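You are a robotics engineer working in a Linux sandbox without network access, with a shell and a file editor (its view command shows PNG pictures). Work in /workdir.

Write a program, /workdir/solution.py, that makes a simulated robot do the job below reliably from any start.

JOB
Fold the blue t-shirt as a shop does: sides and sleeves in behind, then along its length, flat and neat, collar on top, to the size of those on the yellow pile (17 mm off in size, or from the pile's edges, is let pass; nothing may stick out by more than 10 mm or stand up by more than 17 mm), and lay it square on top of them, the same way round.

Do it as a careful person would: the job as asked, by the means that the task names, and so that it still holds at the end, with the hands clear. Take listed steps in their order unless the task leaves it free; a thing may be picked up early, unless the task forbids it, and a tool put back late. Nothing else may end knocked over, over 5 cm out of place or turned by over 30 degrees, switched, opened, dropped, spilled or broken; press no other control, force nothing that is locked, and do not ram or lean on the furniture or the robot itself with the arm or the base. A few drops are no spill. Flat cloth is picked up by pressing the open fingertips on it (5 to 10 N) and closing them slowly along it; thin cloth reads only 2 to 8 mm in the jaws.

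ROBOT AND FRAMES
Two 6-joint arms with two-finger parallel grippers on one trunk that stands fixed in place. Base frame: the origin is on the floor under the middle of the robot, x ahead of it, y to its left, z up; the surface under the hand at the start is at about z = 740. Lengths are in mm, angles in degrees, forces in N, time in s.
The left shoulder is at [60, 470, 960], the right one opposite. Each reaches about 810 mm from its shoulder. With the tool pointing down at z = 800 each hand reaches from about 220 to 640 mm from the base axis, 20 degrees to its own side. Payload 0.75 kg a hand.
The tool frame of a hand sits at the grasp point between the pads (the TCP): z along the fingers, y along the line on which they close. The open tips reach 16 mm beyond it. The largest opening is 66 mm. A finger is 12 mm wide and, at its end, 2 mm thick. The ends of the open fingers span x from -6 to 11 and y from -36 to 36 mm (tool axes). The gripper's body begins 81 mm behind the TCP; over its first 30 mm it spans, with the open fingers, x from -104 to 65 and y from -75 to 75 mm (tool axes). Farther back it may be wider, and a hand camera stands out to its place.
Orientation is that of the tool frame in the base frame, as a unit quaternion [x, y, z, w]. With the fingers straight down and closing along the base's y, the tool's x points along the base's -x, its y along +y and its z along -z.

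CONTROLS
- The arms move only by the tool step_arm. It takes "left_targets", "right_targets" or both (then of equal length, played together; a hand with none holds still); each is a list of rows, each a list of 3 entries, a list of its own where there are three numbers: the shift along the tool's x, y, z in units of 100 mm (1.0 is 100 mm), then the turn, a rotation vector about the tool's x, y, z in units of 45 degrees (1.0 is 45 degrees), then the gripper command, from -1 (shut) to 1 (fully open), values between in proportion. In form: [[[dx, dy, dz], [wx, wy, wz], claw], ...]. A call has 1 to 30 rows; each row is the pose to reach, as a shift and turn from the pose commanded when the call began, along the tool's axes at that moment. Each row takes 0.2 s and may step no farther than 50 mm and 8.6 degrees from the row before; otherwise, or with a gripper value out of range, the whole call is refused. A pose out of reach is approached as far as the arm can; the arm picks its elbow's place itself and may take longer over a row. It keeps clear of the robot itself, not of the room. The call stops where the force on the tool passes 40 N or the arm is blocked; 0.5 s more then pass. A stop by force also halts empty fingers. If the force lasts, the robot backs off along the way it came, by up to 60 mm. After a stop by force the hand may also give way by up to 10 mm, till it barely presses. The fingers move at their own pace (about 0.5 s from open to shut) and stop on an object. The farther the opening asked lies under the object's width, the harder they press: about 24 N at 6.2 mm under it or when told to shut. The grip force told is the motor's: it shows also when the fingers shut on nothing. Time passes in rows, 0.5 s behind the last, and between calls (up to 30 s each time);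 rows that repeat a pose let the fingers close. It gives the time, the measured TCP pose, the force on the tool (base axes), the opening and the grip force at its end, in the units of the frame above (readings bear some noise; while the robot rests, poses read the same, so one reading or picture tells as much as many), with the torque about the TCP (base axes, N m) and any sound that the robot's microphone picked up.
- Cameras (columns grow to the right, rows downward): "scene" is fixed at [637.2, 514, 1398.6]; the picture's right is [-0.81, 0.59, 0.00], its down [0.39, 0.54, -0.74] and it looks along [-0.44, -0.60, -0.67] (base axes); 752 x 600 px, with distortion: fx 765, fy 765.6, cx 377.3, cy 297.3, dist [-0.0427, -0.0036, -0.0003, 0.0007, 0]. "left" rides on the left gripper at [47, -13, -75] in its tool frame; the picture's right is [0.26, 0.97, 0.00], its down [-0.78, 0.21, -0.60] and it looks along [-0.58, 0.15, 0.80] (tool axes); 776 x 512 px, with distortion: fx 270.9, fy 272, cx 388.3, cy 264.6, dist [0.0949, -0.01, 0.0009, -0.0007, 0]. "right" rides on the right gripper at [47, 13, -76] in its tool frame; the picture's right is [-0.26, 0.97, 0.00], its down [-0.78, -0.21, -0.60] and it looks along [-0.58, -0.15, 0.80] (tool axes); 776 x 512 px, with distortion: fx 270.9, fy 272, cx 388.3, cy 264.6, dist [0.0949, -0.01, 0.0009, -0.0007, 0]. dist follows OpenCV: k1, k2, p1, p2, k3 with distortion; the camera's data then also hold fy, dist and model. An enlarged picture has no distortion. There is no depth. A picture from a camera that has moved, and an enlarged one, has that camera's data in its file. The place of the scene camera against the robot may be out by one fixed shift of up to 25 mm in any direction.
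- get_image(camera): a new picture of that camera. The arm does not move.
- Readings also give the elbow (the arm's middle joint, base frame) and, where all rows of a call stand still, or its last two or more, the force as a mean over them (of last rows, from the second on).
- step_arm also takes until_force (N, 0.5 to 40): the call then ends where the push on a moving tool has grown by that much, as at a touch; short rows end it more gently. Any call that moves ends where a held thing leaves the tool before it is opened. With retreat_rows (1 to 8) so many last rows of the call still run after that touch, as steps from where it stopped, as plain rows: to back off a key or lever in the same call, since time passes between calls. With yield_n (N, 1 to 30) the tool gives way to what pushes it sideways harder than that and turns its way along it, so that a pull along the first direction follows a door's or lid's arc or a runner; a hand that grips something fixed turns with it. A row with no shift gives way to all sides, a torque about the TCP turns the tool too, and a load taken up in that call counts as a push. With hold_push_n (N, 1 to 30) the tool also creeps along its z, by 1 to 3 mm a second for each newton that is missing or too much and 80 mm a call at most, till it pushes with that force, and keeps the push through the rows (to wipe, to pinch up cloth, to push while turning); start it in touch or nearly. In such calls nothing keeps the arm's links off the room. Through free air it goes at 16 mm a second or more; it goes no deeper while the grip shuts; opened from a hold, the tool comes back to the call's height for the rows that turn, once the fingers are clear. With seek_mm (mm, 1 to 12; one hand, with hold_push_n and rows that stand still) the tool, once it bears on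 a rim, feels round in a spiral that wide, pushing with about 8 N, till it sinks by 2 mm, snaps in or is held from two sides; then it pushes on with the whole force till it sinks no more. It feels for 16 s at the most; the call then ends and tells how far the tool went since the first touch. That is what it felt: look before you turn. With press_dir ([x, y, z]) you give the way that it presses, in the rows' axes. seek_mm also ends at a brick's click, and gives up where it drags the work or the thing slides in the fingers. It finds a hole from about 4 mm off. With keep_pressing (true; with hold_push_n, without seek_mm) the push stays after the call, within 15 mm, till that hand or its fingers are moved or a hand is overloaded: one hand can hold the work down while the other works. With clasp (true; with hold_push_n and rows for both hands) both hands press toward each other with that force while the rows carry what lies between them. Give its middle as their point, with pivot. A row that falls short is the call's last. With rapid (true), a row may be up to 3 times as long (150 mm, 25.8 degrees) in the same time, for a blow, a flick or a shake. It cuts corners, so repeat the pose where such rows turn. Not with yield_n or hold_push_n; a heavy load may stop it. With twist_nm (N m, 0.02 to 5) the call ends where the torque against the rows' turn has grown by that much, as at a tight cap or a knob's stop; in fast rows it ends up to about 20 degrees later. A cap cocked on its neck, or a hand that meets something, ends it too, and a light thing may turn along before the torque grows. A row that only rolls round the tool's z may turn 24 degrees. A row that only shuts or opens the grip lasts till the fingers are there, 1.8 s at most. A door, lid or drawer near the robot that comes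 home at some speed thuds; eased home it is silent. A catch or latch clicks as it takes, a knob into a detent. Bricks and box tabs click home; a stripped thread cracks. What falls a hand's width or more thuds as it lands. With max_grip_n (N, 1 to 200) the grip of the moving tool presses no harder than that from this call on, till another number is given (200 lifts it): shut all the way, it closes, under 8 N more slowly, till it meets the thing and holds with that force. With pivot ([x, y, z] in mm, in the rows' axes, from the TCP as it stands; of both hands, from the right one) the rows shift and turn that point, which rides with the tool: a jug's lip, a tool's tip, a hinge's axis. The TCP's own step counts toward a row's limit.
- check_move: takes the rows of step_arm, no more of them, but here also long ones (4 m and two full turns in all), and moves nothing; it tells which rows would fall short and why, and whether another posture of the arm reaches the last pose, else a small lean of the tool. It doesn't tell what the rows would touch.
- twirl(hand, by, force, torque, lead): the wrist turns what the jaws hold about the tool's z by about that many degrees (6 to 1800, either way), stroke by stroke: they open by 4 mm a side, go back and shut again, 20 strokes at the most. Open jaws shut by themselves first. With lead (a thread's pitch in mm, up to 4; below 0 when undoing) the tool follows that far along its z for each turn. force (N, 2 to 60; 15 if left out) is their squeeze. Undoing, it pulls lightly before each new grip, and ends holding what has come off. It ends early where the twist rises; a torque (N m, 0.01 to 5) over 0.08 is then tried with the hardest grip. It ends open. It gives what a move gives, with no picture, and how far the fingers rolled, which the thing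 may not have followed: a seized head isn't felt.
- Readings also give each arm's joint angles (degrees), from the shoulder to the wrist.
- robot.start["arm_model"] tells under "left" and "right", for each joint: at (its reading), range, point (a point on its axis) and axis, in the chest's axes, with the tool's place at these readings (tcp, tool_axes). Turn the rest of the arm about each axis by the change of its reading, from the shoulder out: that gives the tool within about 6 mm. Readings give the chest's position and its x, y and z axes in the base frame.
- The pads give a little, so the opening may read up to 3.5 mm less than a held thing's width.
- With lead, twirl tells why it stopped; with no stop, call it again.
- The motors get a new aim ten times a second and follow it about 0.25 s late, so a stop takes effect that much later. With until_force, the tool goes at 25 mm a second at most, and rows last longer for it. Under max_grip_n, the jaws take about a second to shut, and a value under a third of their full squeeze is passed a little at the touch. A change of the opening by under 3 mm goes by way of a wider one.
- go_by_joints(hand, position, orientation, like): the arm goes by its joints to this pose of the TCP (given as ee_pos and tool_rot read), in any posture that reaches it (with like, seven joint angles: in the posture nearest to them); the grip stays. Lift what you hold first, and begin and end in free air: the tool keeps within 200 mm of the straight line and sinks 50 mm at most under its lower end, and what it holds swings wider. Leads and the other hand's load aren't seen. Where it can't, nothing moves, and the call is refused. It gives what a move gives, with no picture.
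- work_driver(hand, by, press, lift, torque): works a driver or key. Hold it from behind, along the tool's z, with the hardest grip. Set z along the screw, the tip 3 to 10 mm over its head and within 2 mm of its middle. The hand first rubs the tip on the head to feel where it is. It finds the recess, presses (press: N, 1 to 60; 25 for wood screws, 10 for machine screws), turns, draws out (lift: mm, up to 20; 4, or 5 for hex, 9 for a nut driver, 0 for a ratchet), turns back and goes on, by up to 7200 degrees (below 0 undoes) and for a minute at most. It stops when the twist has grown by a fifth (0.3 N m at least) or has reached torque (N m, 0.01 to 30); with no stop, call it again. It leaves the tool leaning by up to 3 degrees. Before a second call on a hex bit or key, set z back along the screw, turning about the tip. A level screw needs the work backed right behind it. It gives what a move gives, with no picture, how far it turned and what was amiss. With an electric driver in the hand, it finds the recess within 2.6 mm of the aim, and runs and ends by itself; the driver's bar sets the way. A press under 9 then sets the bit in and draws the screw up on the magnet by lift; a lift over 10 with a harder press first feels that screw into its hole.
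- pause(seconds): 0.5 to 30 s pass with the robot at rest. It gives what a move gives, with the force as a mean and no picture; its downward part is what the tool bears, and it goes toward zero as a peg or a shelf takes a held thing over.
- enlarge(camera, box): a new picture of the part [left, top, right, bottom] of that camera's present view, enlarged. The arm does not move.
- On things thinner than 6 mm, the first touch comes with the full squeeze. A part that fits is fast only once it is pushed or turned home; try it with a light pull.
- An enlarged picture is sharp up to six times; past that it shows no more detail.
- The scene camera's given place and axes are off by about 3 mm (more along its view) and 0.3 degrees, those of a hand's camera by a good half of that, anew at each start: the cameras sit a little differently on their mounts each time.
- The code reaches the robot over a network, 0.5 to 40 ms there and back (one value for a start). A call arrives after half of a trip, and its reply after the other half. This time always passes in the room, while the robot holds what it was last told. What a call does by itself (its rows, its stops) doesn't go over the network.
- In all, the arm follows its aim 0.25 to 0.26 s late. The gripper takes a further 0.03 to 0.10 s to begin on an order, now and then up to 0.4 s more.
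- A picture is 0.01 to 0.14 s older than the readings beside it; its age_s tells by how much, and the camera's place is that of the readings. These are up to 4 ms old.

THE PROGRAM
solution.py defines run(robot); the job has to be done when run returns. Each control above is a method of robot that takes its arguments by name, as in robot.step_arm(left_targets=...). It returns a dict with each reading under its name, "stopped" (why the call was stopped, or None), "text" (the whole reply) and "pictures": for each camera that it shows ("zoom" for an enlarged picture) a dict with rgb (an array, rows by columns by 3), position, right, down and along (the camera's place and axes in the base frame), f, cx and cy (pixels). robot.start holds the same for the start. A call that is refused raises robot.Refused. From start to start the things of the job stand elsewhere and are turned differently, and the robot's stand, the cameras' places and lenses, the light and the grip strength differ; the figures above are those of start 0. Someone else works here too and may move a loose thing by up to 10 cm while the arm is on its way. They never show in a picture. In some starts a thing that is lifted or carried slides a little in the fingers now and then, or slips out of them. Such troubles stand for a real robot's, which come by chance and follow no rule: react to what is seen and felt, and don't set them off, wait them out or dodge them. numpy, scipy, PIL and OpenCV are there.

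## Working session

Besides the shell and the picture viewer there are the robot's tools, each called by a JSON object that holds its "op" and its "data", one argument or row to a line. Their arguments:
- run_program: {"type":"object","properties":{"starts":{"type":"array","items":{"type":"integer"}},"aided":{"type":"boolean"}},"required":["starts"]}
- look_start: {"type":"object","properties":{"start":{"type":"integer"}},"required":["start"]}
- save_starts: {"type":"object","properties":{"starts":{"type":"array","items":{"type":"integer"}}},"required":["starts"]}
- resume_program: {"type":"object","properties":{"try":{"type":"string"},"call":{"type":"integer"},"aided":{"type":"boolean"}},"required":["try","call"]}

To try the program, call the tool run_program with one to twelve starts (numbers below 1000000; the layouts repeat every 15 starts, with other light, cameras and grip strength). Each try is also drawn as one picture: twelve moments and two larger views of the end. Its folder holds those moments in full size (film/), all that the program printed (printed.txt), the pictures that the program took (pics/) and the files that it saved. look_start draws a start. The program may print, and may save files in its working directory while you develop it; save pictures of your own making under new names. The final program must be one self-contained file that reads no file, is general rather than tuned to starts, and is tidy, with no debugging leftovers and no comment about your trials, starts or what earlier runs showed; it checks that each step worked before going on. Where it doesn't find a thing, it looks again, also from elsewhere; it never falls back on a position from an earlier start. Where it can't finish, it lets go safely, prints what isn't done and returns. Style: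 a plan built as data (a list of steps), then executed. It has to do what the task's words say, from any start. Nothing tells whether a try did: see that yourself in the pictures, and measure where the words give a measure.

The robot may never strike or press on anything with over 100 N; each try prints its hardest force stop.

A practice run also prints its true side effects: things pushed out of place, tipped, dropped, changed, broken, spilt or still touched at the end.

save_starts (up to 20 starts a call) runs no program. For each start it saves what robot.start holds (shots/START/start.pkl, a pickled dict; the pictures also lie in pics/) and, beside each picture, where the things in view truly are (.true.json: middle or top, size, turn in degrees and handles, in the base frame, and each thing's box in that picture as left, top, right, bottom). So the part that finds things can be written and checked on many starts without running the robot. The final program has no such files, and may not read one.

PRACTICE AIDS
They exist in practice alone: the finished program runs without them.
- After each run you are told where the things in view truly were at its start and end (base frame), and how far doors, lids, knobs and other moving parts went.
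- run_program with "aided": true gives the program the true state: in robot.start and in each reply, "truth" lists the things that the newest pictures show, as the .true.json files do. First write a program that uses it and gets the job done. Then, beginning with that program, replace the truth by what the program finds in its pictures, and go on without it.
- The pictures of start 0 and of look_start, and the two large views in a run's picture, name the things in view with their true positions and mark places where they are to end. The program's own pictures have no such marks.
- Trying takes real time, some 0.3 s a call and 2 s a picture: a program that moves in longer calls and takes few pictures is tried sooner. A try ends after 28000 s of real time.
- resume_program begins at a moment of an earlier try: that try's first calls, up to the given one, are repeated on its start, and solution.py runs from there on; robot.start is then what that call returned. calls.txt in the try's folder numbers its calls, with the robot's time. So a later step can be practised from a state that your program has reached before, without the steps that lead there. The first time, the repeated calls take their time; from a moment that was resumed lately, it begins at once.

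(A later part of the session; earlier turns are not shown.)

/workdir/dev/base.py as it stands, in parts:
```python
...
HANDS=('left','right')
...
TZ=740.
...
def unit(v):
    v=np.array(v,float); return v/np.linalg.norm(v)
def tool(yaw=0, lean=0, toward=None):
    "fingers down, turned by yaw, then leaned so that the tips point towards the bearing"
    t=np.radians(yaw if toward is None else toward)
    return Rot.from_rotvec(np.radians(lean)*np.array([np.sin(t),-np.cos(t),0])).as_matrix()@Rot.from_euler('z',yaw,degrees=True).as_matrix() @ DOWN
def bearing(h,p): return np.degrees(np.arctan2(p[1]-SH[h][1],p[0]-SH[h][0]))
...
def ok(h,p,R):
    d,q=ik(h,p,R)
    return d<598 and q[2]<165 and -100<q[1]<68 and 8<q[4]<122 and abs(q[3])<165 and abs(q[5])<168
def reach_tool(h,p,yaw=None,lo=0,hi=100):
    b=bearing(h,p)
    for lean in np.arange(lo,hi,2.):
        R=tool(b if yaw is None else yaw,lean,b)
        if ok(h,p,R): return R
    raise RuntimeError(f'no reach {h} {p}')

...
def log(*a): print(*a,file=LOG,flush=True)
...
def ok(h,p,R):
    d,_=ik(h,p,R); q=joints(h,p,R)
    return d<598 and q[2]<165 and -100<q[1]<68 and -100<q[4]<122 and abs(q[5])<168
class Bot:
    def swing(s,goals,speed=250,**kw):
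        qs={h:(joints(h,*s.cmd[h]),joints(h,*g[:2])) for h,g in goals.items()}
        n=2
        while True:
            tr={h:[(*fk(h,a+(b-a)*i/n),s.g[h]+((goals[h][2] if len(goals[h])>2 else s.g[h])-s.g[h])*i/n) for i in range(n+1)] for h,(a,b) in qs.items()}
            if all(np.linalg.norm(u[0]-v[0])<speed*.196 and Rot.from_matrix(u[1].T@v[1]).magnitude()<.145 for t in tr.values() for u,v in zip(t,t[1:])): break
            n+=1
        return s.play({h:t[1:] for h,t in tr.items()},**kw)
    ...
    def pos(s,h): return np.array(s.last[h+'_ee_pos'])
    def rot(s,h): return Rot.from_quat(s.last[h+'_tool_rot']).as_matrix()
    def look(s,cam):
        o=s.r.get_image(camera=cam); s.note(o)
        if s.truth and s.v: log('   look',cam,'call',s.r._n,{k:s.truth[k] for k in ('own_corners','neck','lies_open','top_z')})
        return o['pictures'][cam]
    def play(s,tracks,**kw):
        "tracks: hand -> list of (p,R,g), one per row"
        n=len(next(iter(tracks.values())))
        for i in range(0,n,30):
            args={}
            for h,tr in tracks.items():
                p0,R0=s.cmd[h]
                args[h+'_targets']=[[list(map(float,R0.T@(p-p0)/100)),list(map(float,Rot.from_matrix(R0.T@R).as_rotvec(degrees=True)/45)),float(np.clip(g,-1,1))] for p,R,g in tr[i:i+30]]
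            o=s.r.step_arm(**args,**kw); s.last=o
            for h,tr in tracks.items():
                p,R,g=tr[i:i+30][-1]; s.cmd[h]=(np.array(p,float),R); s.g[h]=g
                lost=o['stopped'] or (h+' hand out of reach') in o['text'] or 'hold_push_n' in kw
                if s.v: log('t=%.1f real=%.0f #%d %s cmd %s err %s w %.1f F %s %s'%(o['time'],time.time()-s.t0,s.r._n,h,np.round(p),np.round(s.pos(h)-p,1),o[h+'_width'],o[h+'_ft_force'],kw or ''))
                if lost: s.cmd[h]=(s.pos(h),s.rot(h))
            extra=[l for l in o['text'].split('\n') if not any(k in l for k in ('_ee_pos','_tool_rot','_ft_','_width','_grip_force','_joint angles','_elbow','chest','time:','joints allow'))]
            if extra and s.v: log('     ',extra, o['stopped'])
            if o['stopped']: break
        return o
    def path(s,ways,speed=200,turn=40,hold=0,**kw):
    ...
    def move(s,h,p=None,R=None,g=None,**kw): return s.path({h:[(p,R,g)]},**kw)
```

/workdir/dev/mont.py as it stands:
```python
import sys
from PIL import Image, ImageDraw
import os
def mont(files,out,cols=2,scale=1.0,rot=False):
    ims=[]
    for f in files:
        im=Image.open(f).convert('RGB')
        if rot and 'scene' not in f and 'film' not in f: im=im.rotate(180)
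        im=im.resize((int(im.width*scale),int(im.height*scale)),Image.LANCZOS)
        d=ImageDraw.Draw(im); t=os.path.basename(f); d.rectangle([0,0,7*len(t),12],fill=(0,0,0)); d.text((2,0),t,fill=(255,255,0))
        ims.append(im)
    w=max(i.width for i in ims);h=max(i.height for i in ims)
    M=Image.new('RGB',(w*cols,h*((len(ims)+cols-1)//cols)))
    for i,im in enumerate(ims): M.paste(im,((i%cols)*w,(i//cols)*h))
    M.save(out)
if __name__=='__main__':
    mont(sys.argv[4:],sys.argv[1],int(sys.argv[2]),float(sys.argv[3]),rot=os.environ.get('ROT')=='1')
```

View /workdir/view/a.png

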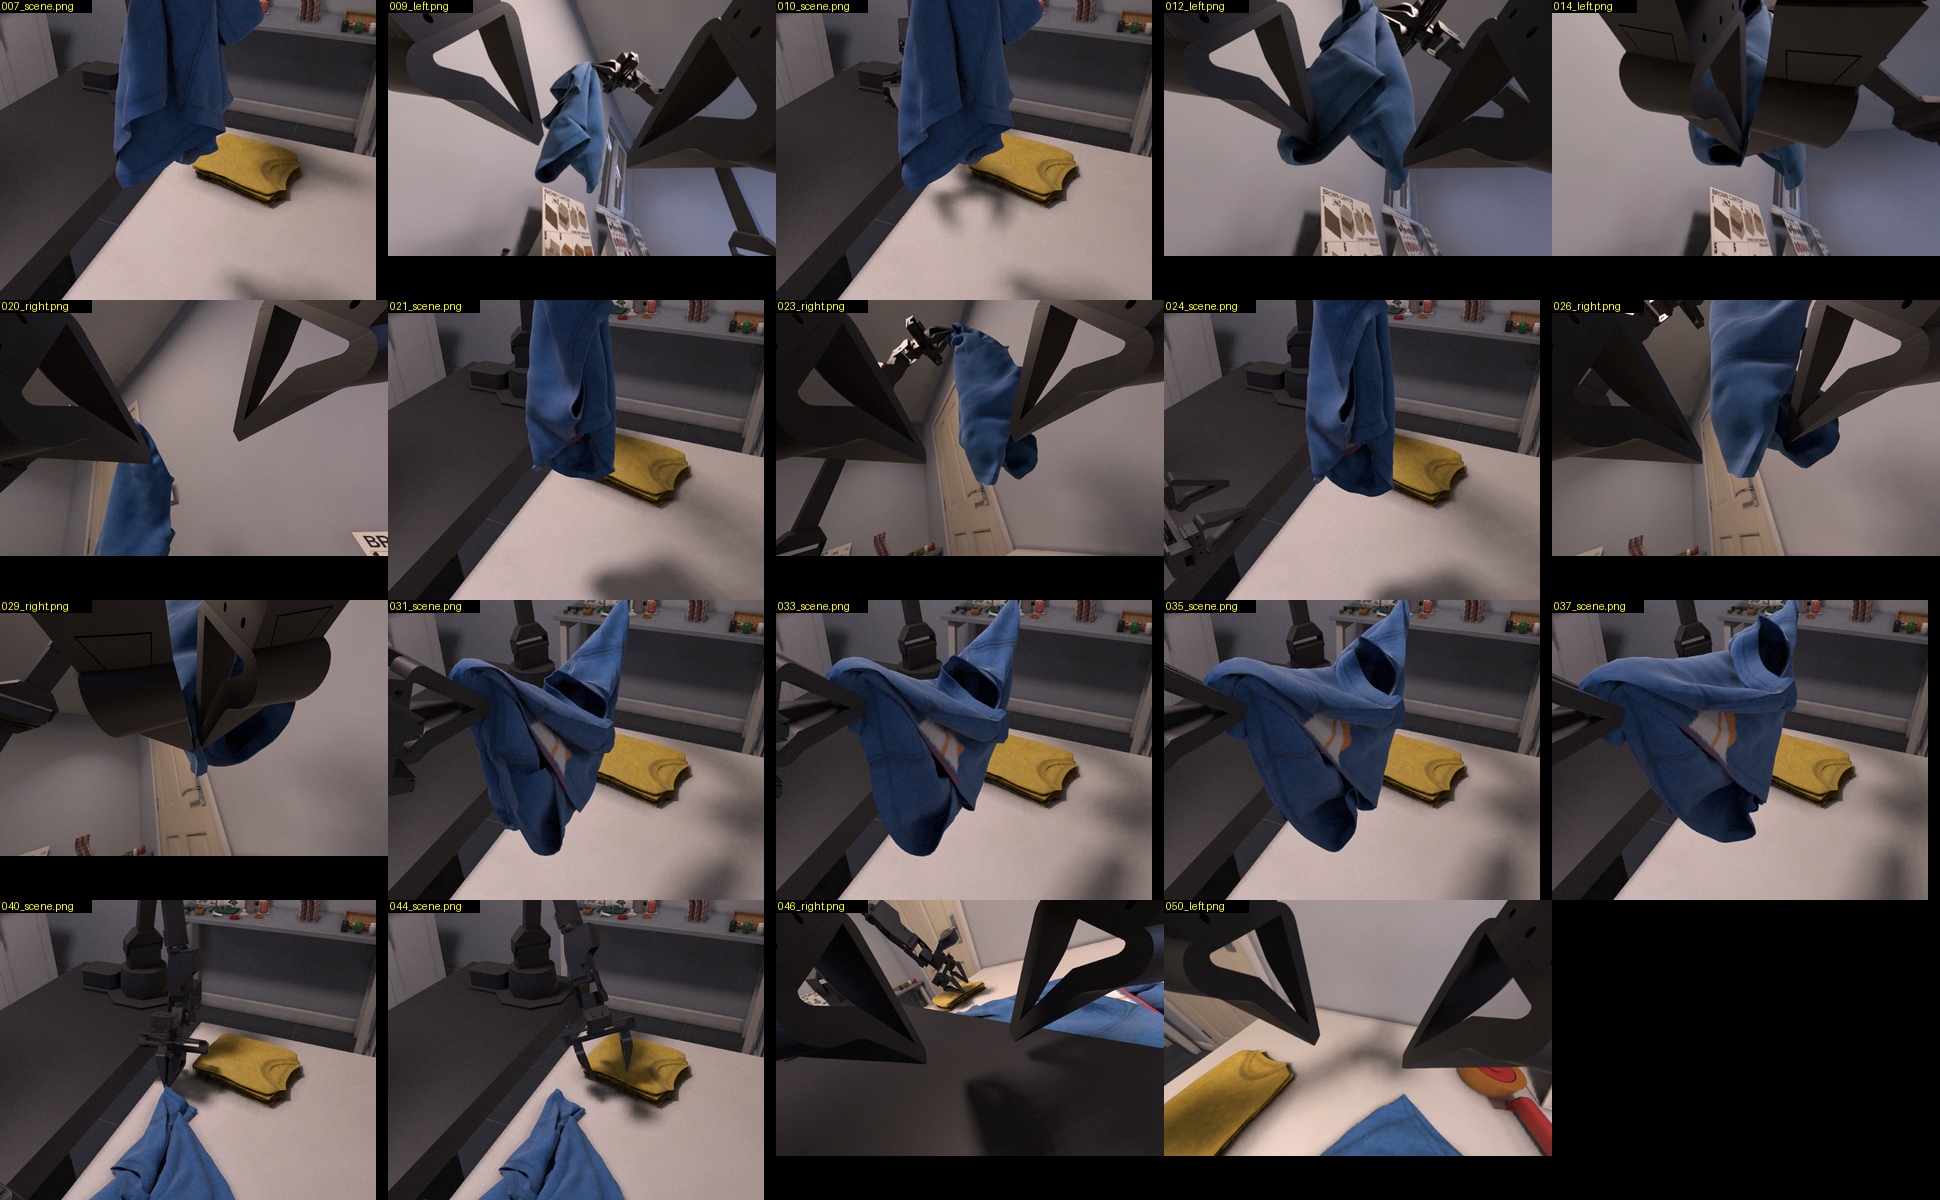

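```bash
cd /workdir/dev; python3 - <<'EOF'
s=open('base.py').read()
s=s.replace("            if o['stopped']: break","""            if o['stopped'] or 'out of reach' in o['text']:
                for h in tracks:
                    try:
                        s.last=s.r.go_by_joints(hand=h,position=s.pos(h).tolist(),orientation=s.last[h+'_tool_rot']); s.cmd[h]=(s.pos(h),s.rot(h)); log('resync',h,s.last['time'])
                    except s.r.Refused as e: log('resync refused',e)
                break""").replace("if not any(k in l for k in (","if not any(k in l for k in ('mean force',")
s+='''
def close(b,hs,n=5):
    hs=[hs] if isinstance(hs,str) else hs
    b.play({h:[(b.cmd[h][0]+[0,0,-1.2*(i%2)],b.cmd[h][1],b.g[h]+(-1-b.g[h])*min(1,i/n)) for i in range(1,n+2)] for h in hs})
def snap(b,y0,x0=400):
    for k,sg in (('right',-1),('left',1)):
        p=np.array([x0,y0+sg*60,1040.]); b.swing({k:(p,reach_tool(k,p,0),1)}); b.look(k)
        b.swing({k:([350,sg*330,1050],tool(0))})
'''
open('base.py','w').write(s)
EOF
cat > exp4.py <<'EOF'
def air_grab(b,h,i,depth=0,up=16):
    t=np.array(b.truth['own_corners'][i])+[0,0,up]
    be=bearing(h,t); R=tool(be,85); z=R[:,2]
    b.swing({h:(t-130*z-[0,0,20],R,1)}); b.look(h)
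    t=np.array(b.truth['own_corners'][i])+[0,0,up]
    b.move(h,t+depth*z,R,speed=150); b.look(h)
    close(b,h,3)
def probe(b,robot):
    h='right'; p0,R0=b.cmd[h]
    for yaw,lean in ((0,0),(90,0),(45,0),(90,30),(0,-20),(180,0)):
      for z in (756,800):
        R=tool(yaw,lean); xs=np.arange(320,150,-6)
        rows=[[list(map(float,R0.T@(np.array([x,-150,z])-p0)/100)),list(map(float,Rot.from_matrix(R0.T@R).as_rotvec(degrees=True)/45)),1] for x in xs]
        log('probe',yaw,lean,z,robot.check_move(right_targets=rows)['text'][:330])
def run(robot):
    b=Bot(robot); probe(b,robot)
    c=np.array(b.truth['centre']); y0=c[1]-110
    h='right'; o='left'
    b.path({'left':[([300,330,1050],tool(0),1)],'right':[(c+[0,0,120],reach_tool(h,c+[0,0,120]),1)]})
    p=c*[1,1,0]+[0,0,765]
    b.move(h,p); close(b,h,5)
    top=np.array([380,y0,1330.])
    b.move(h,p+[0,0,80],reach_tool(h,p+[0,0,80]))
    b.swing({h:(top,reach_tool(h,top,lo=80))})
    b.look('scene')
    if b.truth['top_z']<1000: return
    C=np.array(b.truth['own_corners']); i=C[:2,2].argmin()
    air_grab(b,o,i)
    b.move(h,g=1)
    top=np.array([380,y0+30,1330.])
    away=np.array([250,-300,1200.])
    b.swing({h:(away,tool(bearing(h,away),80),1)})
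    b.swing({o:(top,reach_tool(o,top,lo=80))})
    b.look(h); b.look('scene')
    if b.truth['top_z']<1000: return
    # spin the hanging shirt until the other hem corner faces the free hand
    for k in range(2):
        C=np.array(b.truth['own_corners']); v=C[1-i]-np.array(b.truth['centre'])
        log('corner off',v)
    air_grab(b,h,1-i,depth=3,up=5)
    w=115
    pl=np.array([450,y0+w,1200.]); pr=np.array([450,y0-w,1200.])
    b.swing({o:(pl,tool(-60,60)),h:(pr,tool(60,60))}); b.look('scene')
    for w in (125,135,145):
        b.path({o:[([450,y0+w,1200],)],h:[([450,y0-w,1200],)]}); b.look('scene')
    w=135
    def both(x,z,lean): return ([x,y0+w,z],tool(-60,lean)),([x,y0-w,z],tool(60,lean))
    W=[both(600,1130,65),both(560,1050,55),both(400,830,35),both(290,770,20)]
    b.path({o:[x[0] for x in W],h:[x[1] for x in W]},speed=150); b.look('scene')
    b.path({o:[(None,None,0)],h:[(None,None,0)]})
    b.path({k:[(b.cmd[k][0]+[0,0,150],None,1)] for k in HANDS})
    b.swing({'left':([350,330,1050],tool(0),1),'right':([350,-330,1050],tool(0),1)}); b.look('scene')
    snap(b,y0)
EOF
cat base.py exp4.py > ../solution.py
```

```text
(no output)
```

{"op": "run_program", "data": {
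  "starts": [14,1,0,6],
  "aided": true
}}

```text
start 14: the program ran to its end; ended at 48 s after 54 calls; force stops 0; side effects: none; picture: runs/006_start14/film.png
truly, at the start (base frame, mm): blue t-shirt middle [447.0, 142.0, 768.0], its own corners (two of the hem, then the upper outer ends) [[498.0, 83.0, 742.0], [410.0, 122.0, 741.0], [512.0, 200.0, 741.0], [495.0, 158.0, 776.0]], the middle of its top edge [485.0, 167.0, 769.0], 22% lying open; folded yellow t-shirt middle [429.0, 345.0, 771.0], turned -98.0 degrees; folded yellow t-shirt middle [439.0, 342.0, 750.0], turned -101.0 degrees; red tape gun middle [589.0, -256.0, 769.0], turned 10.0 degrees; brown carton left bottom flap middle [305.0, -405.0, 749.0], turned to 0.0 degrees (shut 90.0, open 0.0); brown carton left wall middle [395.0, -405.0, 749.0], turned to 2.0 degrees (shut 90.0, open 0.0); brown carton left top flap middle [485.0, -405.0, 749.0], turned to 0.0 degrees (shut 90.0, open 0.0)
truly, at the end (base frame, mm): blue t-shirt middle [509.0, 158.0, 760.0], its own corners (two of the hem, then the upper outer ends) [[523.0, 170.0, 768.0], [305.0, 160.0, 742.0], [526.0, 140.0, 753.0], [478.0, 91.0, 741.0]], the middle of its top edge [442.0, 215.0, 756.0], 26% lying open; folded yellow t-shirt middle [429.0, 345.0, 771.0], turned -98.0 degrees; brown carton left bottom flap middle [305.0, -405.0, 749.0], turned to 0.0 degrees (shut 90.0, open 0.0); brown carton left wall middle [395.0, -405.0, 749.0], turned to 2.0 degrees (shut 90.0, open 0.0); folded yellow t-shirt middle [439.0, 342.0, 750.0], turned -101.0 degrees; brown carton front bottom flap middle [301.0, -440.0, 742.0], turned to 0.0 degrees (shut 90.0, open 0.0); brown carton middle [395.0, -440.0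, 742.0], turned -90.0 degrees; brown carton left top flap middle [485.0, -405.0, 749.0], turned to 0.0 degrees (shut 90.0, open 0.0); brown carton front top flap middle [489.0, -440.0, 742.0], turned to 0.0 degrees (shut 90.0, open 0.0); red tape gun middle [589.0, -256.0, 769.0], turned 10.0 degrees; brown carton back bottom flap middle [301.0, -610.0, 752.0], turned to 0.0 degrees (shut 90.0, open 0.0); brown carton back wall middle [395.0, -610.0, 752.0], turned to 178.0 degrees (shut 90.0, open 0.0); brown carton back top flap middle [489.0, -610.0, 752.0], turned to 0.0 degrees (shut 90.0, open 0.0); leaflet middle [679.0, -545.0, 873.0], turned -90.0 degrees
truly, parts that move: brown carton left bottom flap turns from 90 (shut) to 0 (open) degrees: 0 at the start, 0 to 0 on the way, 0 at the end; brown carton left wall turns from 90 (shut) to 0 (open) degrees: 2 at the start, 2 to 2 on the way, 2 at the end; brown carton left top flap turns from 90 (shut) to 0 (open) degrees: 0 at the start, 0 to 0 on the way, 0 at the end; light switch rocker turns from -7 (shut) to 7 (open) degrees: 7 at the start, 7 to 7 on the way, 7 at the end; brown carton front bottom flap turns from 90 (shut) to 0 (open) degrees: 0 at the start, 0 to 0 on the way, 0 at the end; brown carton front top flap turns from 90 (shut) to 0 (open) degrees: 0 at the start, 0 to 0 on the way, 0 at the end; brown carton back wall turns from 90 (shut) to 0 (open) degrees: 178 at the start, 178 to 178 on the way, 178 at the end; brown carton back top flap turns from 90 (shut) to 0 (open) degrees: 0 at the start, 0 to 0 on the way, 0 at the end

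start 1: the program ran to its end; ended at 49 s after 53 calls; force stops 0; side effects: none; picture: runs/006_start1/film.png
truly, at the start (base frame, mm): blue t-shirt middle [435.0, 90.0, 768.0], its own corners (two of the hem, then the upper outer ends) [[467.0, 19.0, 742.0], [394.0, 80.0, 741.0], [513.0, 127.0, 741.0], [485.0, 91.0, 777.0]], the middle of its top edge [477.0, 102.0, 769.0], 22% lying open; folded yellow t-shirt middle [396.0, 341.0, 771.0], turned -99.0 degrees; folded yellow t-shirt middle [406.0, 338.0, 750.0], turned -102.0 degrees; red tape gun middle [589.0, -256.0, 769.0], turned 10.0 degrees; brown carton left bottom flap middle [305.0, -405.0, 749.0], turned to 0.0 degrees (shut 90.0, open 0.0); brown carton left wall middle [395.0, -405.0, 749.0], turned to 2.0 degrees (shut 90.0, open 0.0); brown carton left top flap middle [485.0, -405.0, 749.0], turned to 0.0 degrees (shut 90.0, open 0.0)
truly, at the end (base frame, mm): blue t-shirt middle [428.0, 128.0, 760.0], its own corners (two of the hem, then the upper outer ends) [[285.0, 102.0, 741.0], [277.0, 139.0, 752.0], [513.0, 235.0, 741.0], [466.0, 109.0, 741.0]], the middle of its top edge [551.0, 183.0, 741.0], 36% lying open; folded yellow t-shirt middle [396.0, 341.0, 771.0], turned -99.0 degrees; folded yellow t-shirt middle [406.0, 338.0, 750.0], turned -102.0 degrees; brown carton left wall middle [395.0, -405.0, 749.0], turned to 2.0 degrees (shut 90.0, open 0.0); brown carton left bottom flap middle [305.0, -405.0, 749.0], turned to 0.0 degrees (shut 90.0, open 0.0); brown carton middle [395.0, -440.0, 742.0], turned -90.0 degrees; brown carton front bottom flap middle [301.0, -440.0, 742.0], turned to 0.0 degrees (shut 90.0, open 0.0); brown carton left top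 flap middle [485.0, -405.0, 749.0], turned to 0.0 degrees (shut 90.0, open 0.0); brown carton front top flap middle [489.0, -440.0, 742.0], turned to 0.0 degrees (shut 90.0, open 0.0); red tape gun middle [589.0, -256.0, 769.0], turned 10.0 degrees; brown carton back wall middle [395.0, -610.0, 752.0], turned to 178.0 degrees (shut 90.0, open 0.0); brown carton back bottom flap middle [301.0, -610.0, 752.0], turned to 0.0 degrees (shut 90.0, open 0.0); brown carton back top flap middle [489.0, -610.0, 752.0], turned to 0.0 degrees (shut 90.0, open 0.0); leaflet middle [679.0, -545.0, 873.0], turned -90.0 degrees
truly, parts that move: brown carton left bottom flap turns from 90 (shut) to 0 (open) degrees: 0 at the start, 0 to 0 on the way, 0 at the end; brown carton left wall turns from 90 (shut) to 0 (open) degrees: 2 at the start, 2 to 2 on the way, 2 at the end; brown carton left top flap turns from 90 (shut) to 0 (open) degrees: 0 at the start, 0 to 0 on the way, 0 at the end; brown carton front bottom flap turns from 90 (shut) to 0 (open) degrees: 0 at the start, 0 to 0 on the way, 0 at the end; brown carton front top flap turns from 90 (shut) to 0 (open) degrees: 0 at the start, 0 to 0 on the way, 0 at the end; brown carton back wall turns from 90 (shut) to 0 (open) degrees: 178 at the start, 178 to 178 on the way, 178 at the end; brown carton back bottom flap turns from 90 (shut) to 0 (open) degrees: 0 at the start, 0 to 0 on the way, 0 at the end; brown carton back top flap turns from 90 (shut) to 0 (open) degrees: 0 at the start, 0 to 0 on the way, 0 at the end

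start 0: the program ran to its end; ended at 48 s after 53 calls; force stops 0; side effects: none; picture: runs/006_start0/film.png
truly, at the start (base frame, mm): blue t-shirt middle [482.0, 110.0, 768.0], its own corners (two of the hem, then the upper outer ends) [[515.0, 40.0, 742.0], [441.0, 100.0, 741.0], [560.0, 149.0, 741.0], [531.0, 112.0, 776.0]], the middle of its top edge [524.0, 123.0, 769.0], 22% lying open; folded yellow t-shirt middle [415.0, 335.0, 771.0], turned -86.0 degrees; folded yellow t-shirt middle [428.0, 342.0, 750.0], turned -89.0 degrees; red tape gun middle [589.0, -256.0, 769.0], turned 10.0 degrees; brown carton left bottom flap middle [305.0, -405.0, 749.0], turned to 0.0 degrees (shut 90.0, open 0.0); brown carton left wall middle [395.0, -405.0, 749.0], turned to 2.0 degrees (shut 90.0, open 0.0); brown carton left top flap middle [485.0, -405.0, 749.0], turned to 0.0 degrees (shut 90.0, open 0.0)
truly, at the end (base frame, mm): blue t-shirt middle [353.0, -132.0, 756.0], its own corners (two of the hem, then the upper outer ends) [[259.0, 84.0, 742.0], [263.0, -133.0, 783.0], [457.0, -159.0, 746.0], [511.0, -72.0, 741.0]], the middle of its top edge [413.0, -161.0, 748.0], 41% lying open; folded yellow t-shirt middle [415.0, 335.0, 771.0], turned -86.0 degrees; folded yellow t-shirt middle [428.0, 342.0, 750.0], turned -89.0 degrees; brown carton left wall middle [395.0, -405.0, 749.0], turned to 2.0 degrees (shut 90.0, open 0.0); brown carton left bottom flap middle [305.0, -405.0, 749.0], turned to 0.0 degrees (shut 90.0, open 0.0); brown carton middle [395.0, -440.0, 742.0], turned -90.0 degrees; brown carton front bottom flap middle [301.0, -440.0, 742.0], turned to 0.0 degrees (shut 90.0, open 0.0); brown carton left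 top flap middle [485.0, -405.0, 749.0], turned to 0.0 degrees (shut 90.0, open 0.0); brown carton front top flap middle [489.0, -440.0, 742.0], turned to 0.0 degrees (shut 90.0, open 0.0); red tape gun middle [589.0, -256.0, 769.0], turned 10.0 degrees; brown carton back wall middle [395.0, -610.0, 752.0], turned to 178.0 degrees (shut 90.0, open 0.0); brown carton back bottom flap middle [301.0, -610.0, 752.0], turned to 0.0 degrees (shut 90.0, open 0.0); brown carton back top flap middle [489.0, -610.0, 752.0], turned to 0.0 degrees (shut 90.0, open 0.0); leaflet middle [679.0, -545.0, 873.0], turned -90.0 degrees
truly, parts that move: brown carton left bottom flap turns from 90 (shut) to 0 (open) degrees: 0 at the start, 0 to 0 on the way, 0 at the end; brown carton left wall turns from 90 (shut) to 0 (open) degrees: 2 at the start, 2 to 2 on the way, 2 at the end; brown carton left top flap turns from 90 (shut) to 0 (open) degrees: 0 at the start, 0 to 0 on the way, 0 at the end; brown carton front bottom flap turns from 90 (shut) to 0 (open) degrees: 0 at the start, 0 to 0 on the way, 0 at the end; brown carton front top flap turns from 90 (shut) to 0 (open) degrees: 0 at the start, 0 to 0 on the way, 0 at the end; brown carton back bottom flap turns from 90 (shut) to 0 (open) degrees: 0 at the start, 0 to 0 on the way, 0 at the end; brown carton back wall turns from 90 (shut) to 0 (open) degrees: 178 at the start, 178 to 178 on the way, 178 at the end; brown carton back top flap turns from 90 (shut) to 0 (open) degrees: 0 at the start, 0 to 0 on the way, 0 at the end

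start 6: the program ran to its end; ended at 46 s after 53 calls; force stops 0; side effects: none; picture: runs/006_start6/film.png
truly, at the start (base frame, mm): blue t-shirt middle [418.0, 57.0, 768.0], its own corners (two of the hem, then the upper outer ends) [[465.0, -5.0, 742.0], [380.0, 39.0, 741.0], [486.0, 111.0, 741.0], [466.0, 70.0, 776.0]], the middle of its top edge [457.0, 79.0, 769.0], 22% lying open; folded yellow t-shirt middle [469.0, 265.0, 771.0], turned -102.0 degrees; folded yellow t-shirt middle [478.0, 264.0, 750.0], turned -105.0 degrees
truly, at the end (base frame, mm): blue t-shirt middle [389.0, -143.0, 756.0], its own corners (two of the hem, then the upper outer ends) [[319.0, 74.0, 755.0], [313.0, -148.0, 775.0], [563.0, -172.0, 749.0], [320.0, -176.0, 741.0]], the middle of its top edge [410.0, -259.0, 742.0], 39% lying open; folded yellow t-shirt middle [469.0, 265.0, 771.0], turned -102.0 degrees; folded yellow t-shirt middle [478.0, 264.0, 750.0], turned -105.0 degrees; brown carton left wall middle [395.0, -505.0, 749.0], turned to 2.0 degrees (shut 90.0, open 0.0); brown carton left bottom flap middle [305.0, -505.0, 749.0], turned to 0.0 degrees (shut 90.0, open 0.0); brown carton left top flap middle [485.0, -505.0, 749.0], turned to 0.0 degrees (shut 90.0, open 0.0); brown carton middle [395.0, -540.0, 742.0], turned -90.0 degrees; brown carton front bottom flap middle [301.0, -540.0, 742.0], turned to 0.0 degrees (shut 90.0, open 0.0); red tape gun middle [589.0, -356.0, 769.0], turned 10.0 degrees; brown carton front top flap middle [489.0, -540.0, 742.0], turned to 0.0 degrees (shut 90.0, open 0.0)
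truly, parts that move: light switch rocker turns from -7 (shut) to 7 (open) degrees: 7 at the start, 7 to 7 on the way, 7 at the end; brown carton left bottom flap turns from 90 (shut) to 0 (open) degrees: 0 at the start, 0 to 0 on the way, 0 at the end; brown carton front bottom flap turns from 90 (shut) to 0 (open) degrees: 0 at the start, 0 to 0 on the way, 0 at the end; brown carton left top flap turns from 90 (shut) to 0 (open) degrees: 0 at the start, 0 to 0 on the way, 0 at the end; brown carton front top flap turns from 90 (shut) to 0 (open) degrees: 0 at the start, 0 to 0 on the way, 0 at the end; brown carton left wall turns from 90 (shut) to 0 (open) degrees: 2 at the start, 2 to 2 on the way, 2 at the end
```

```bash
cd /workdir; grep probe runs/006_start0/log.txt | cut -c1-200; for s in 0 6; do grep -E "look|stop|reach" runs/006_start$s/log.txt | sed 's/own_corners//; s/\.0,/,/g; s/\.0\]/]/g' | cut -c1-140; done;  ROT=1 python3 dev/mont.py view/a.png 5 0.5 $(ls runs/006_start0/pics/*.png | tail -n +4) $(ls runs/006_start6/pics/*.png | tail -n +10)
```

```text
probe 0 0 756 right hand would fall short: row 17, 18, 19, 20, 21, 22, 23, 24, 25, 26, 27, 28, 29 (row 17: the arm would meet the robot's body; short by 7.0 mm and 0.0 degrees; no clear posture reache
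probe 0 0 800 right hand would fall short: row 23, 24, 25, 26, 27, 28, 29 (row 23: the arm would meet the robot's body; short by 5.0 mm and 0.0 degrees; no clear posture reaches the last pose from her
probe 90 0 756 right hand would fall short: row 15, 16, 17, 18, 19, 20, 21, 22, 23, 24, 25, 26, 27, 28, 29 (row 15: the arm would meet the robot's body; short by 8.0 mm and 0.0 degrees; no clear postu
probe 90 0 800 right hand would fall short: row 17, 18, 19, 20, 21, 22, 23, 24, 25, 26, 27, 28, 29 (row 17: the arm would meet the robot's body; short by 5.0 mm and 0.0 degrees; no clear posture reach
probe 45 0 756 right hand would fall short: row 16, 17, 18, 19, 20, 21, 22, 23, 24, 25, 26, 27, 28, 29 (row 16: the arm would meet the robot's body; short by 6.0 mm and 0.0 degrees; no clear posture r
probe 45 0 800 right hand would fall short: row 18, 19, 20, 21, 22, 23, 24, 25, 26, 27, 28, 29 (row 18: the arm would meet the robot's body; short by 7.0 mm and 0.0 degrees; no clear posture reaches t
probe 90 30 756 right hand would fall short: row 14, 15, 16, 17, 18, 19, 20, 21, 22, 23, 24, 25, 26, 27, 28, 29 (row 14: the arm would meet the robot's body; short by 8.0 mm and 0.0 degrees; no clear 
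probe 90 30 800 right hand would fall short: row 16, 17, 18, 19, 20, 21, 22, 23, 24, 25, 26, 27, 28, 29 (row 16: the arm would meet the robot's body; short by 4.0 mm and 0.0 degrees; no clear posture 
probe 0 -20 756 right hand would fall short: row 25, 26, 27, 28, 29 (row 25: the arm would meet the robot's body; short by 9.0 mm and 0.0 degrees; no clear posture reaches the last pose from here)
probe 0 -20 800 right hand would fall short: row 24, 25, 26, 27, 28, 29 (row 24: the arm would meet the robot's body; short by 7.0 mm and 0.0 degrees; no clear posture reaches the last pose from here)
probe 180 0 756 right hand would fall short: row 22, 23, 24, 25, 26, 27, 28, 29 (row 22: the arm would meet the robot's body; short by 7.0 mm and 0.0 degrees; no clear posture reaches the last pose fr
probe 180 0 800 right hand would fall short: row 23, 24, 25, 26, 27, 28, 29 (row 23: the arm would meet the robot's body; short by 5.0 mm and 0.0 degrees; no clear posture reaches the last pose from h
probe 0 0 756 right hand would fall short: row 17, 18, 19, 20, 21, 22, 23, 24, 25, 26, 27, 28, 29 (row 17: the arm would meet the robot's bo
probe 0 0 800 right hand would fall short: row 23, 24, 25, 26, 27, 28, 29 (row 23: the arm would meet the robot's body; short by 5.0 mm and 
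probe 90 0 756 right hand would fall short: row 15, 16, 17, 18, 19, 20, 21, 22, 23, 24, 25, 26, 27, 28, 29 (row 15: the arm would meet the r
probe 90 0 800 right hand would fall short: row 17, 18, 19, 20, 21, 22, 23, 24, 25, 26, 27, 28, 29 (row 17: the arm would meet the robot's b
probe 45 0 756 right hand would fall short: row 16, 17, 18, 19, 20, 21, 22, 23, 24, 25, 26, 27, 28, 29 (row 16: the arm would meet the robot
probe 45 0 800 right hand would fall short: row 18, 19, 20, 21, 22, 23, 24, 25, 26, 27, 28, 29 (row 18: the arm would meet the robot's body;
probe 90 30 756 right hand would fall short: row 14, 15, 16, 17, 18, 19, 20, 21, 22, 23, 24, 25, 26, 27, 28, 29 (row 14: the arm would meet 
probe 90 30 800 right hand would fall short: row 16, 17, 18, 19, 20, 21, 22, 23, 24, 25, 26, 27, 28, 29 (row 16: the arm would meet the robo
probe 0 -20 756 right hand would fall short: row 25, 26, 27, 28, 29 (row 25: the arm would meet the robot's body; short by 9.0 mm and 0.0 de
probe 0 -20 800 right hand would fall short: row 24, 25, 26, 27, 28, 29 (row 24: the arm would meet the robot's body; short by 7.0 mm and 0.
probe 180 0 756 right hand would fall short: row 22, 23, 24, 25, 26, 27, 28, 29 (row 22: the arm would meet the robot's body; short by 7.0 m
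probe 180 0 800 right hand would fall short: row 23, 24, 25, 26, 27, 28, 29 (row 23: the arm would meet the robot's body; short by 5.0 mm an
   look scene call 19 {'': [[454, -53, 1151], [423, 71, 1205], [465, 74, 1247], [417, 23, 1327]], 'neck': [412, 33, 1327], 'lies_open': 0.12
   look left call 21 {'': [[448, -47, 1146], [419, 73, 1203], [468, 75, 1245], [416, 24, 1326]], 'neck': [412, 34, 1325], 'lies_open': 0.11,
   look left call 23 {'': [[462, -65, 1156], [438, 57, 1203], [471, 72, 1246], [416, 24, 1325]], 'neck': [412, 34, 1325], 'lies_open': 0.14,
   look right call 28 {'': [[403, 10, 1315], [456, 25, 1173], [407, 48, 899], [362, 58, 1011]], 'neck': [330, 25, 917], 'lies_open': 0.1, 't
   look scene call 29 {'': [[403, 10, 1315], [455, 25, 1173], [406, 49, 899], [361, 59, 1011]], 'neck': [330, 25, 917], 'lies_open': 0.1, 't
   look right call 31 {'': [[402, 10, 1315], [460, 18, 1175], [428, 28, 897], [376, 41, 1007]], 'neck': [357, 2, 912], 'lies_open': 0.09, 't
   look right call 33 {'': [[402, 9, 1317], [459, 4, 1177], [493, 98, 919], [457, 124, 1038]], 'neck': [450, 123, 941], 'lies_open': 0.11, '
   look scene call 36 {'': [[459, 83, 1197], [437, -130, 1199], [418, -161, 932], [442, -80, 1020]], 'neck': [389, -110, 934], 'lies_open': 
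   look scene call 38 {'': [[457, 87, 1190], [437, -137, 1206], [449, -167, 944], [455, -87, 1026]], 'neck': [411, -114, 935], 'lies_open': 
   look scene call 40 {'': [[457, 94, 1184], [438, -148, 1207], [437, -165, 946], [458, -104, 1025]], 'neck': [394, -127, 937], 'lies_open':
   look scene call 42 {'': [[450, 100, 1183], [436, -155, 1207], [426, -167, 947], [448, -108, 940]], 'neck': [359, -145, 939], 'lies_open':
   look scene call 44 {'': [[295, 108, 756], [290, -135, 804], [455, -159, 747], [512, -73, 741]], 'neck': [413, -161, 748], 'lies_open': 0.
   look scene call 48 {'': [[259, 84, 742], [263, -133, 783], [457, -159, 746], [511, -72, 741]], 'neck': [413, -161, 748], 'lies_open': 0.4
   look right call 50 {'': [[259, 84, 742], [263, -133, 783], [457, -159, 746], [511, -72, 741]], 'neck': [413, -161, 748], 'lies_open': 0.4
   look left call 53 {'': [[259, 84, 742], [263, -133, 783], [457, -159, 746], [511, -72, 741]], 'neck': [413, -161, 748], 'lies_open': 0.41
probe 0 0 756 right hand would fall short: row 17, 18, 19, 20, 21, 22, 23, 24, 25, 26, 27, 28, 29 (row 17: the arm would meet the robot's bo
probe 0 0 800 right hand would fall short: row 23, 24, 25, 26, 27, 28, 29 (row 23: the arm would meet the robot's body; short by 5.0 mm and 
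probe 90 0 756 right hand would fall short: row 14, 15, 16, 17, 18, 19, 20, 21, 22, 23, 24, 25, 26, 27, 28, 29 (row 14: the arm would meet t
probe 90 0 800 right hand would fall short: row 17, 18, 19, 20, 21, 22, 23, 24, 25, 26, 27, 28, 29 (row 17: the arm would meet the robot's b
probe 45 0 756 right hand would fall short: row 16, 17, 18, 19, 20, 21, 22, 23, 24, 25, 26, 27, 28, 29 (row 16: the arm would meet the robot
probe 45 0 800 right hand would fall short: row 18, 19, 20, 21, 22, 23, 24, 25, 26, 27, 28, 29 (row 18: the arm would meet the robot's body;
probe 90 30 756 right hand would fall short: row 14, 15, 16, 17, 18, 19, 20, 21, 22, 23, 24, 25, 26, 27, 28, 29 (row 14: the arm would meet 
probe 90 30 800 right hand would fall short: row 16, 17, 18, 19, 20, 21, 22, 23, 24, 25, 26, 27, 28, 29 (row 16: the arm would meet the robo
probe 0 -20 756 right hand would fall short: row 24, 25, 26, 27, 28, 29 (row 24: the arm would meet the robot's body; short by 4.0 mm and 0.
probe 0 -20 800 right hand would fall short: row 24, 25, 26, 27, 28, 29 (row 24: the arm would meet the robot's body; short by 8.0 mm and 0.
probe 180 0 756 right hand would fall short: row 1, 2, 3, 4, 5, 6, 7, 8, 9, 10, 11, 12, 13, 14, 15, 16, 17, 18, 19, 20, 21, 22, 23, 24, 25, 
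probe 180 0 800 right hand would fall short: row 1, 2, 3, 4, 5, 6, 7, 8, 9, 10, 11, 12, 13, 14, 15, 16, 17, 18, 19, 20, 21, 22, 23, 24, 25, 
   look scene call 19 {'': [[490, -63, 1167], [443, 25, 1223], [459, 46, 1293], [414, -33, 1344]], 'neck': [408, -23, 1345], 'lies_open': 0.
   look left call 21 {'': [[486, -60, 1163], [440, 27, 1221], [461, 46, 1291], [414, -33, 1343]], 'neck': [408, -24, 1343], 'lies_open': 0.1
   look left call 23 {'': [[500, -75, 1172], [450, 9, 1220], [473, 33, 1288], [414, -33, 1343]], 'neck': [408, -24, 1343], 'lies_open': 0.12
   look right call 28 {'': [[405, -45, 1314], [417, -81, 1051], [226, -2, 854], [337, -76, 985]], 'neck': [395, -64, 881], 'lies_open': 0.13
   look scene call 29 {'': [[405, -45, 1315], [416, -82, 1051], [224, 2, 855], [335, -73, 985]], 'neck': [393, -64, 881], 'lies_open': 0.12,
   look right call 31 {'': [[405, -45, 1316], [433, -96, 1059], [279, -4, 841], [364, -81, 984]], 'neck': [433, -87, 887], 'lies_open': 0.11
   look right call 33 {'': [[405, -45, 1317], [444, -90, 1061], [276, -14, 841], [377, -66, 984]], 'neck': [444, -86, 890], 'lies_open': 0.1
   look scene call 36 {'': [[473, 43, 1182], [492, -144, 1155], [434, -128, 857], [406, -171, 1080]], 'neck': [400, -219, 1030], 'lies_open'
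   look scene call 38 {'': [[472, 52, 1182], [493, -152, 1164], [455, -137, 863], [415, -183, 1083]], 'neck': [414, -233, 1033], 'lies_open'
   look scene call 40 {'': [[473, 62, 1181], [493, -160, 1167], [461, -140, 864], [418, -196, 1083]], 'neck': [422, -243, 1031], 'lies_open'
   look scene call 42 {'': [[471, 68, 1183], [481, -156, 1168], [446, -147, 864], [418, -213, 1085]], 'neck': [433, -250, 1027], 'lies_open'
   look scene call 44 {'': [[306, 69, 748], [312, -149, 771], [561, -173, 753], [321, -176, 741]], 'neck': [410, -259, 742], 'lies_open': 0.
   look scene call 48 {'': [[319, 74, 755], [313, -148, 775], [563, -172, 749], [320, -176, 741]], 'neck': [410, -259, 742], 'lies_open': 0.
   look right call 50 {'': [[319, 74, 755], [313, -148, 775], [563, -172, 749], [320, -176, 741]], 'neck': [410, -259, 742], 'lies_open': 0.
   look left call 53 {'': [[319, 74, 755], [313, -148, 775], [563, -172, 749], [320, -176, 741]], 'neck': [410, -259, 742], 'lies_open': 0.3
```

View /workdir/view/a.png

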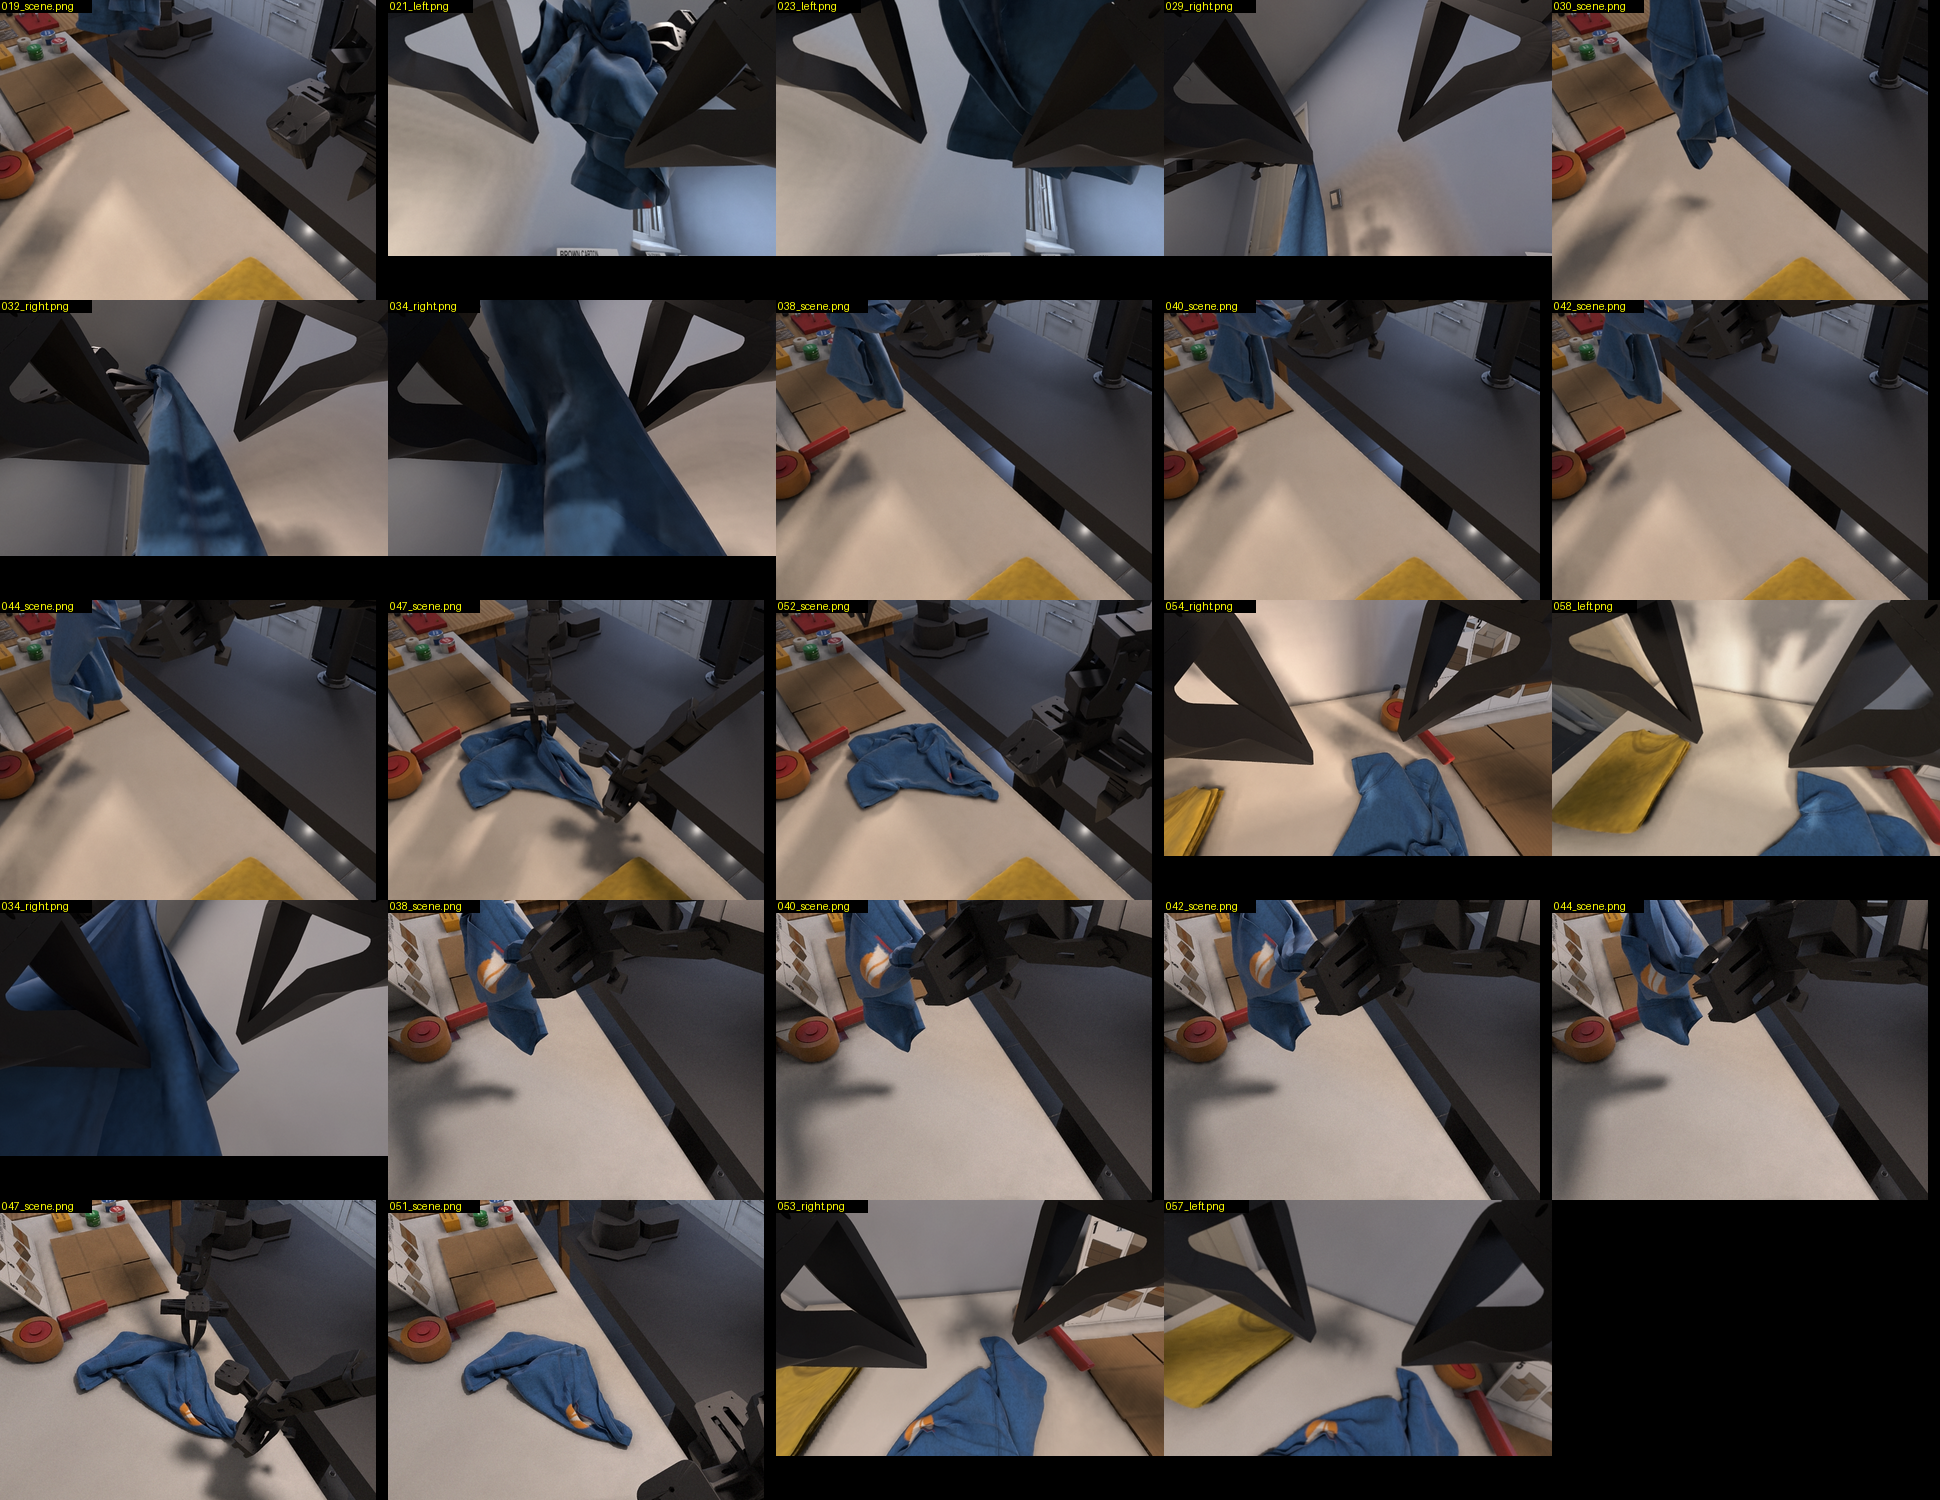

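```bash
cd /workdir/dev; cat > exp5.py <<'EOF'
def C_(b): return np.array(b.truth['own_corners'])
def air_grab(b,h,i,depth=0,up=14):
    t=C_(b)[i]+[0,0,up]
    be=bearing(h,t); R=tool(be,85); z=R[:,2]
    b.swing({h:(t-130*z-[0,0,20],R,1)}); b.look(h)
    t=C_(b)[i]+[0,0,up]
    b.move(h,t+depth*z,R,speed=150); b.look(h)
    close(b,h,3)
def wrap(a,p=360): return (a+p/2)%p-p/2
def lay(b,y0,w,hang):
    def both(x,z): 
        return {h:(np.array([x,y0+sg*w,z]),reach_tool(h,[x,y0+sg*w,z],-sg*50,lo=20)) for h,sg in (('left',1),('right',-1))}
    b.swing(both(620,TZ+hang+30)); b.look('scene')
    W=[both(620,TZ+hang-10),both(450,TZ+hang*.4),both(330,800),both(255,765)]
    b.path({h:[x[h] for x in W] for h in HANDS},speed=170)
    b.path({h:[(None,None,-.1)] for h in HANDS})
    b.path({k:[(b.cmd[k][0]+[0,0,60],None,.3),(b.cmd[k][0]+[30,0,160],None,1)] for k in HANDS})
    b.swing({'left':([300,330,1050],tool(0),1),'right':([300,-330,1050],tool(0),1)}); b.look('scene')
def pinch2(b,i,j):
    C=C_(b); c=np.array(b.truth['centre'])
    if C[i,1]<C[j,1]: i,j=j,i
    G={}
    for h,k in (('left',i),('right',j)):
        d=unit((c-C[k])[:2]); p=np.array([*(C[k,:2]+14*d),TZ+16]); p[0]=max(p[0],250)
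        be=bearing(h,p); yaw=be+wrap(np.degrees(np.arctan2(d[1],d[0]))-be,180)
        for lean in range(0,46,3):
            R=tool(yaw,lean)
            if ok(h,p,R): break
        else: R=reach_tool(h,p)
        G[h]=(p,R)
    b.swing({h:(p-70*R[:,2],R,.5) for h,(p,R) in G.items()})
    b.path({h:[(p+[0,0,25],),(p-[0,0,8],)] for h,(p,R) in G.items()},speed=120)
    close(b,HANDS,6)
    for h in HANDS: b.look(h)
    b.path({h:[(p-70*R[:,2],)] for h,(p,R) in G.items()})
def run(robot):
    b=Bot(robot)
    c=np.array(b.truth['centre']); y0=b.truth['centre'][1]-130
    h='right'; o='left'
    b.path({'left':[([300,330,1050],tool(0),1)],'right':[(c+[0,0,120],reach_tool(h,c+[0,0,120]),1)]})
    p=c*[1,1,0]+[0,0,778]
    b.move(h,p); close(b,h,5)
    top=np.array([400,0,1330.])
    b.move(h,p+[0,0,80],reach_tool(h,p+[0,0,80]))
    b.swing({h:(top,reach_tool(h,top,lo=80))})
    b.look('scene')
    if b.truth['top_z']<1000: return
    i=C_(b)[:,2].argmin()
    air_grab(b,o,i)
    b.move(h,g=1)
    top=np.array([420,30,1380.]); away=np.array([250,-300,1200.])
    b.swing({h:(away,tool(bearing(h,away),80),1)})
    b.swing({o:(top,reach_tool(o,top,lo=80))})
    b.look('scene')
    if b.truth['top_z']<1000: return
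    j=C_(b)[:,2].argmin(); D=b.pos(o)[2]-C_(b)[j,2]-25
    air_grab(b,h,j); log('pair',i,j,D)
    lay(b,y0,D/2,330); snap(b,y0,480)
    if {i,j}!={2,3}:
        pinch2(b,2,3); lay(b,y0,195,350); snap(b,y0,480)
    pinch2(b,0,1); lay(b,y0,125,410); snap(b,y0,480)
EOF
cat base.py exp5.py > ../solution.py
```

```text
(no output)
```

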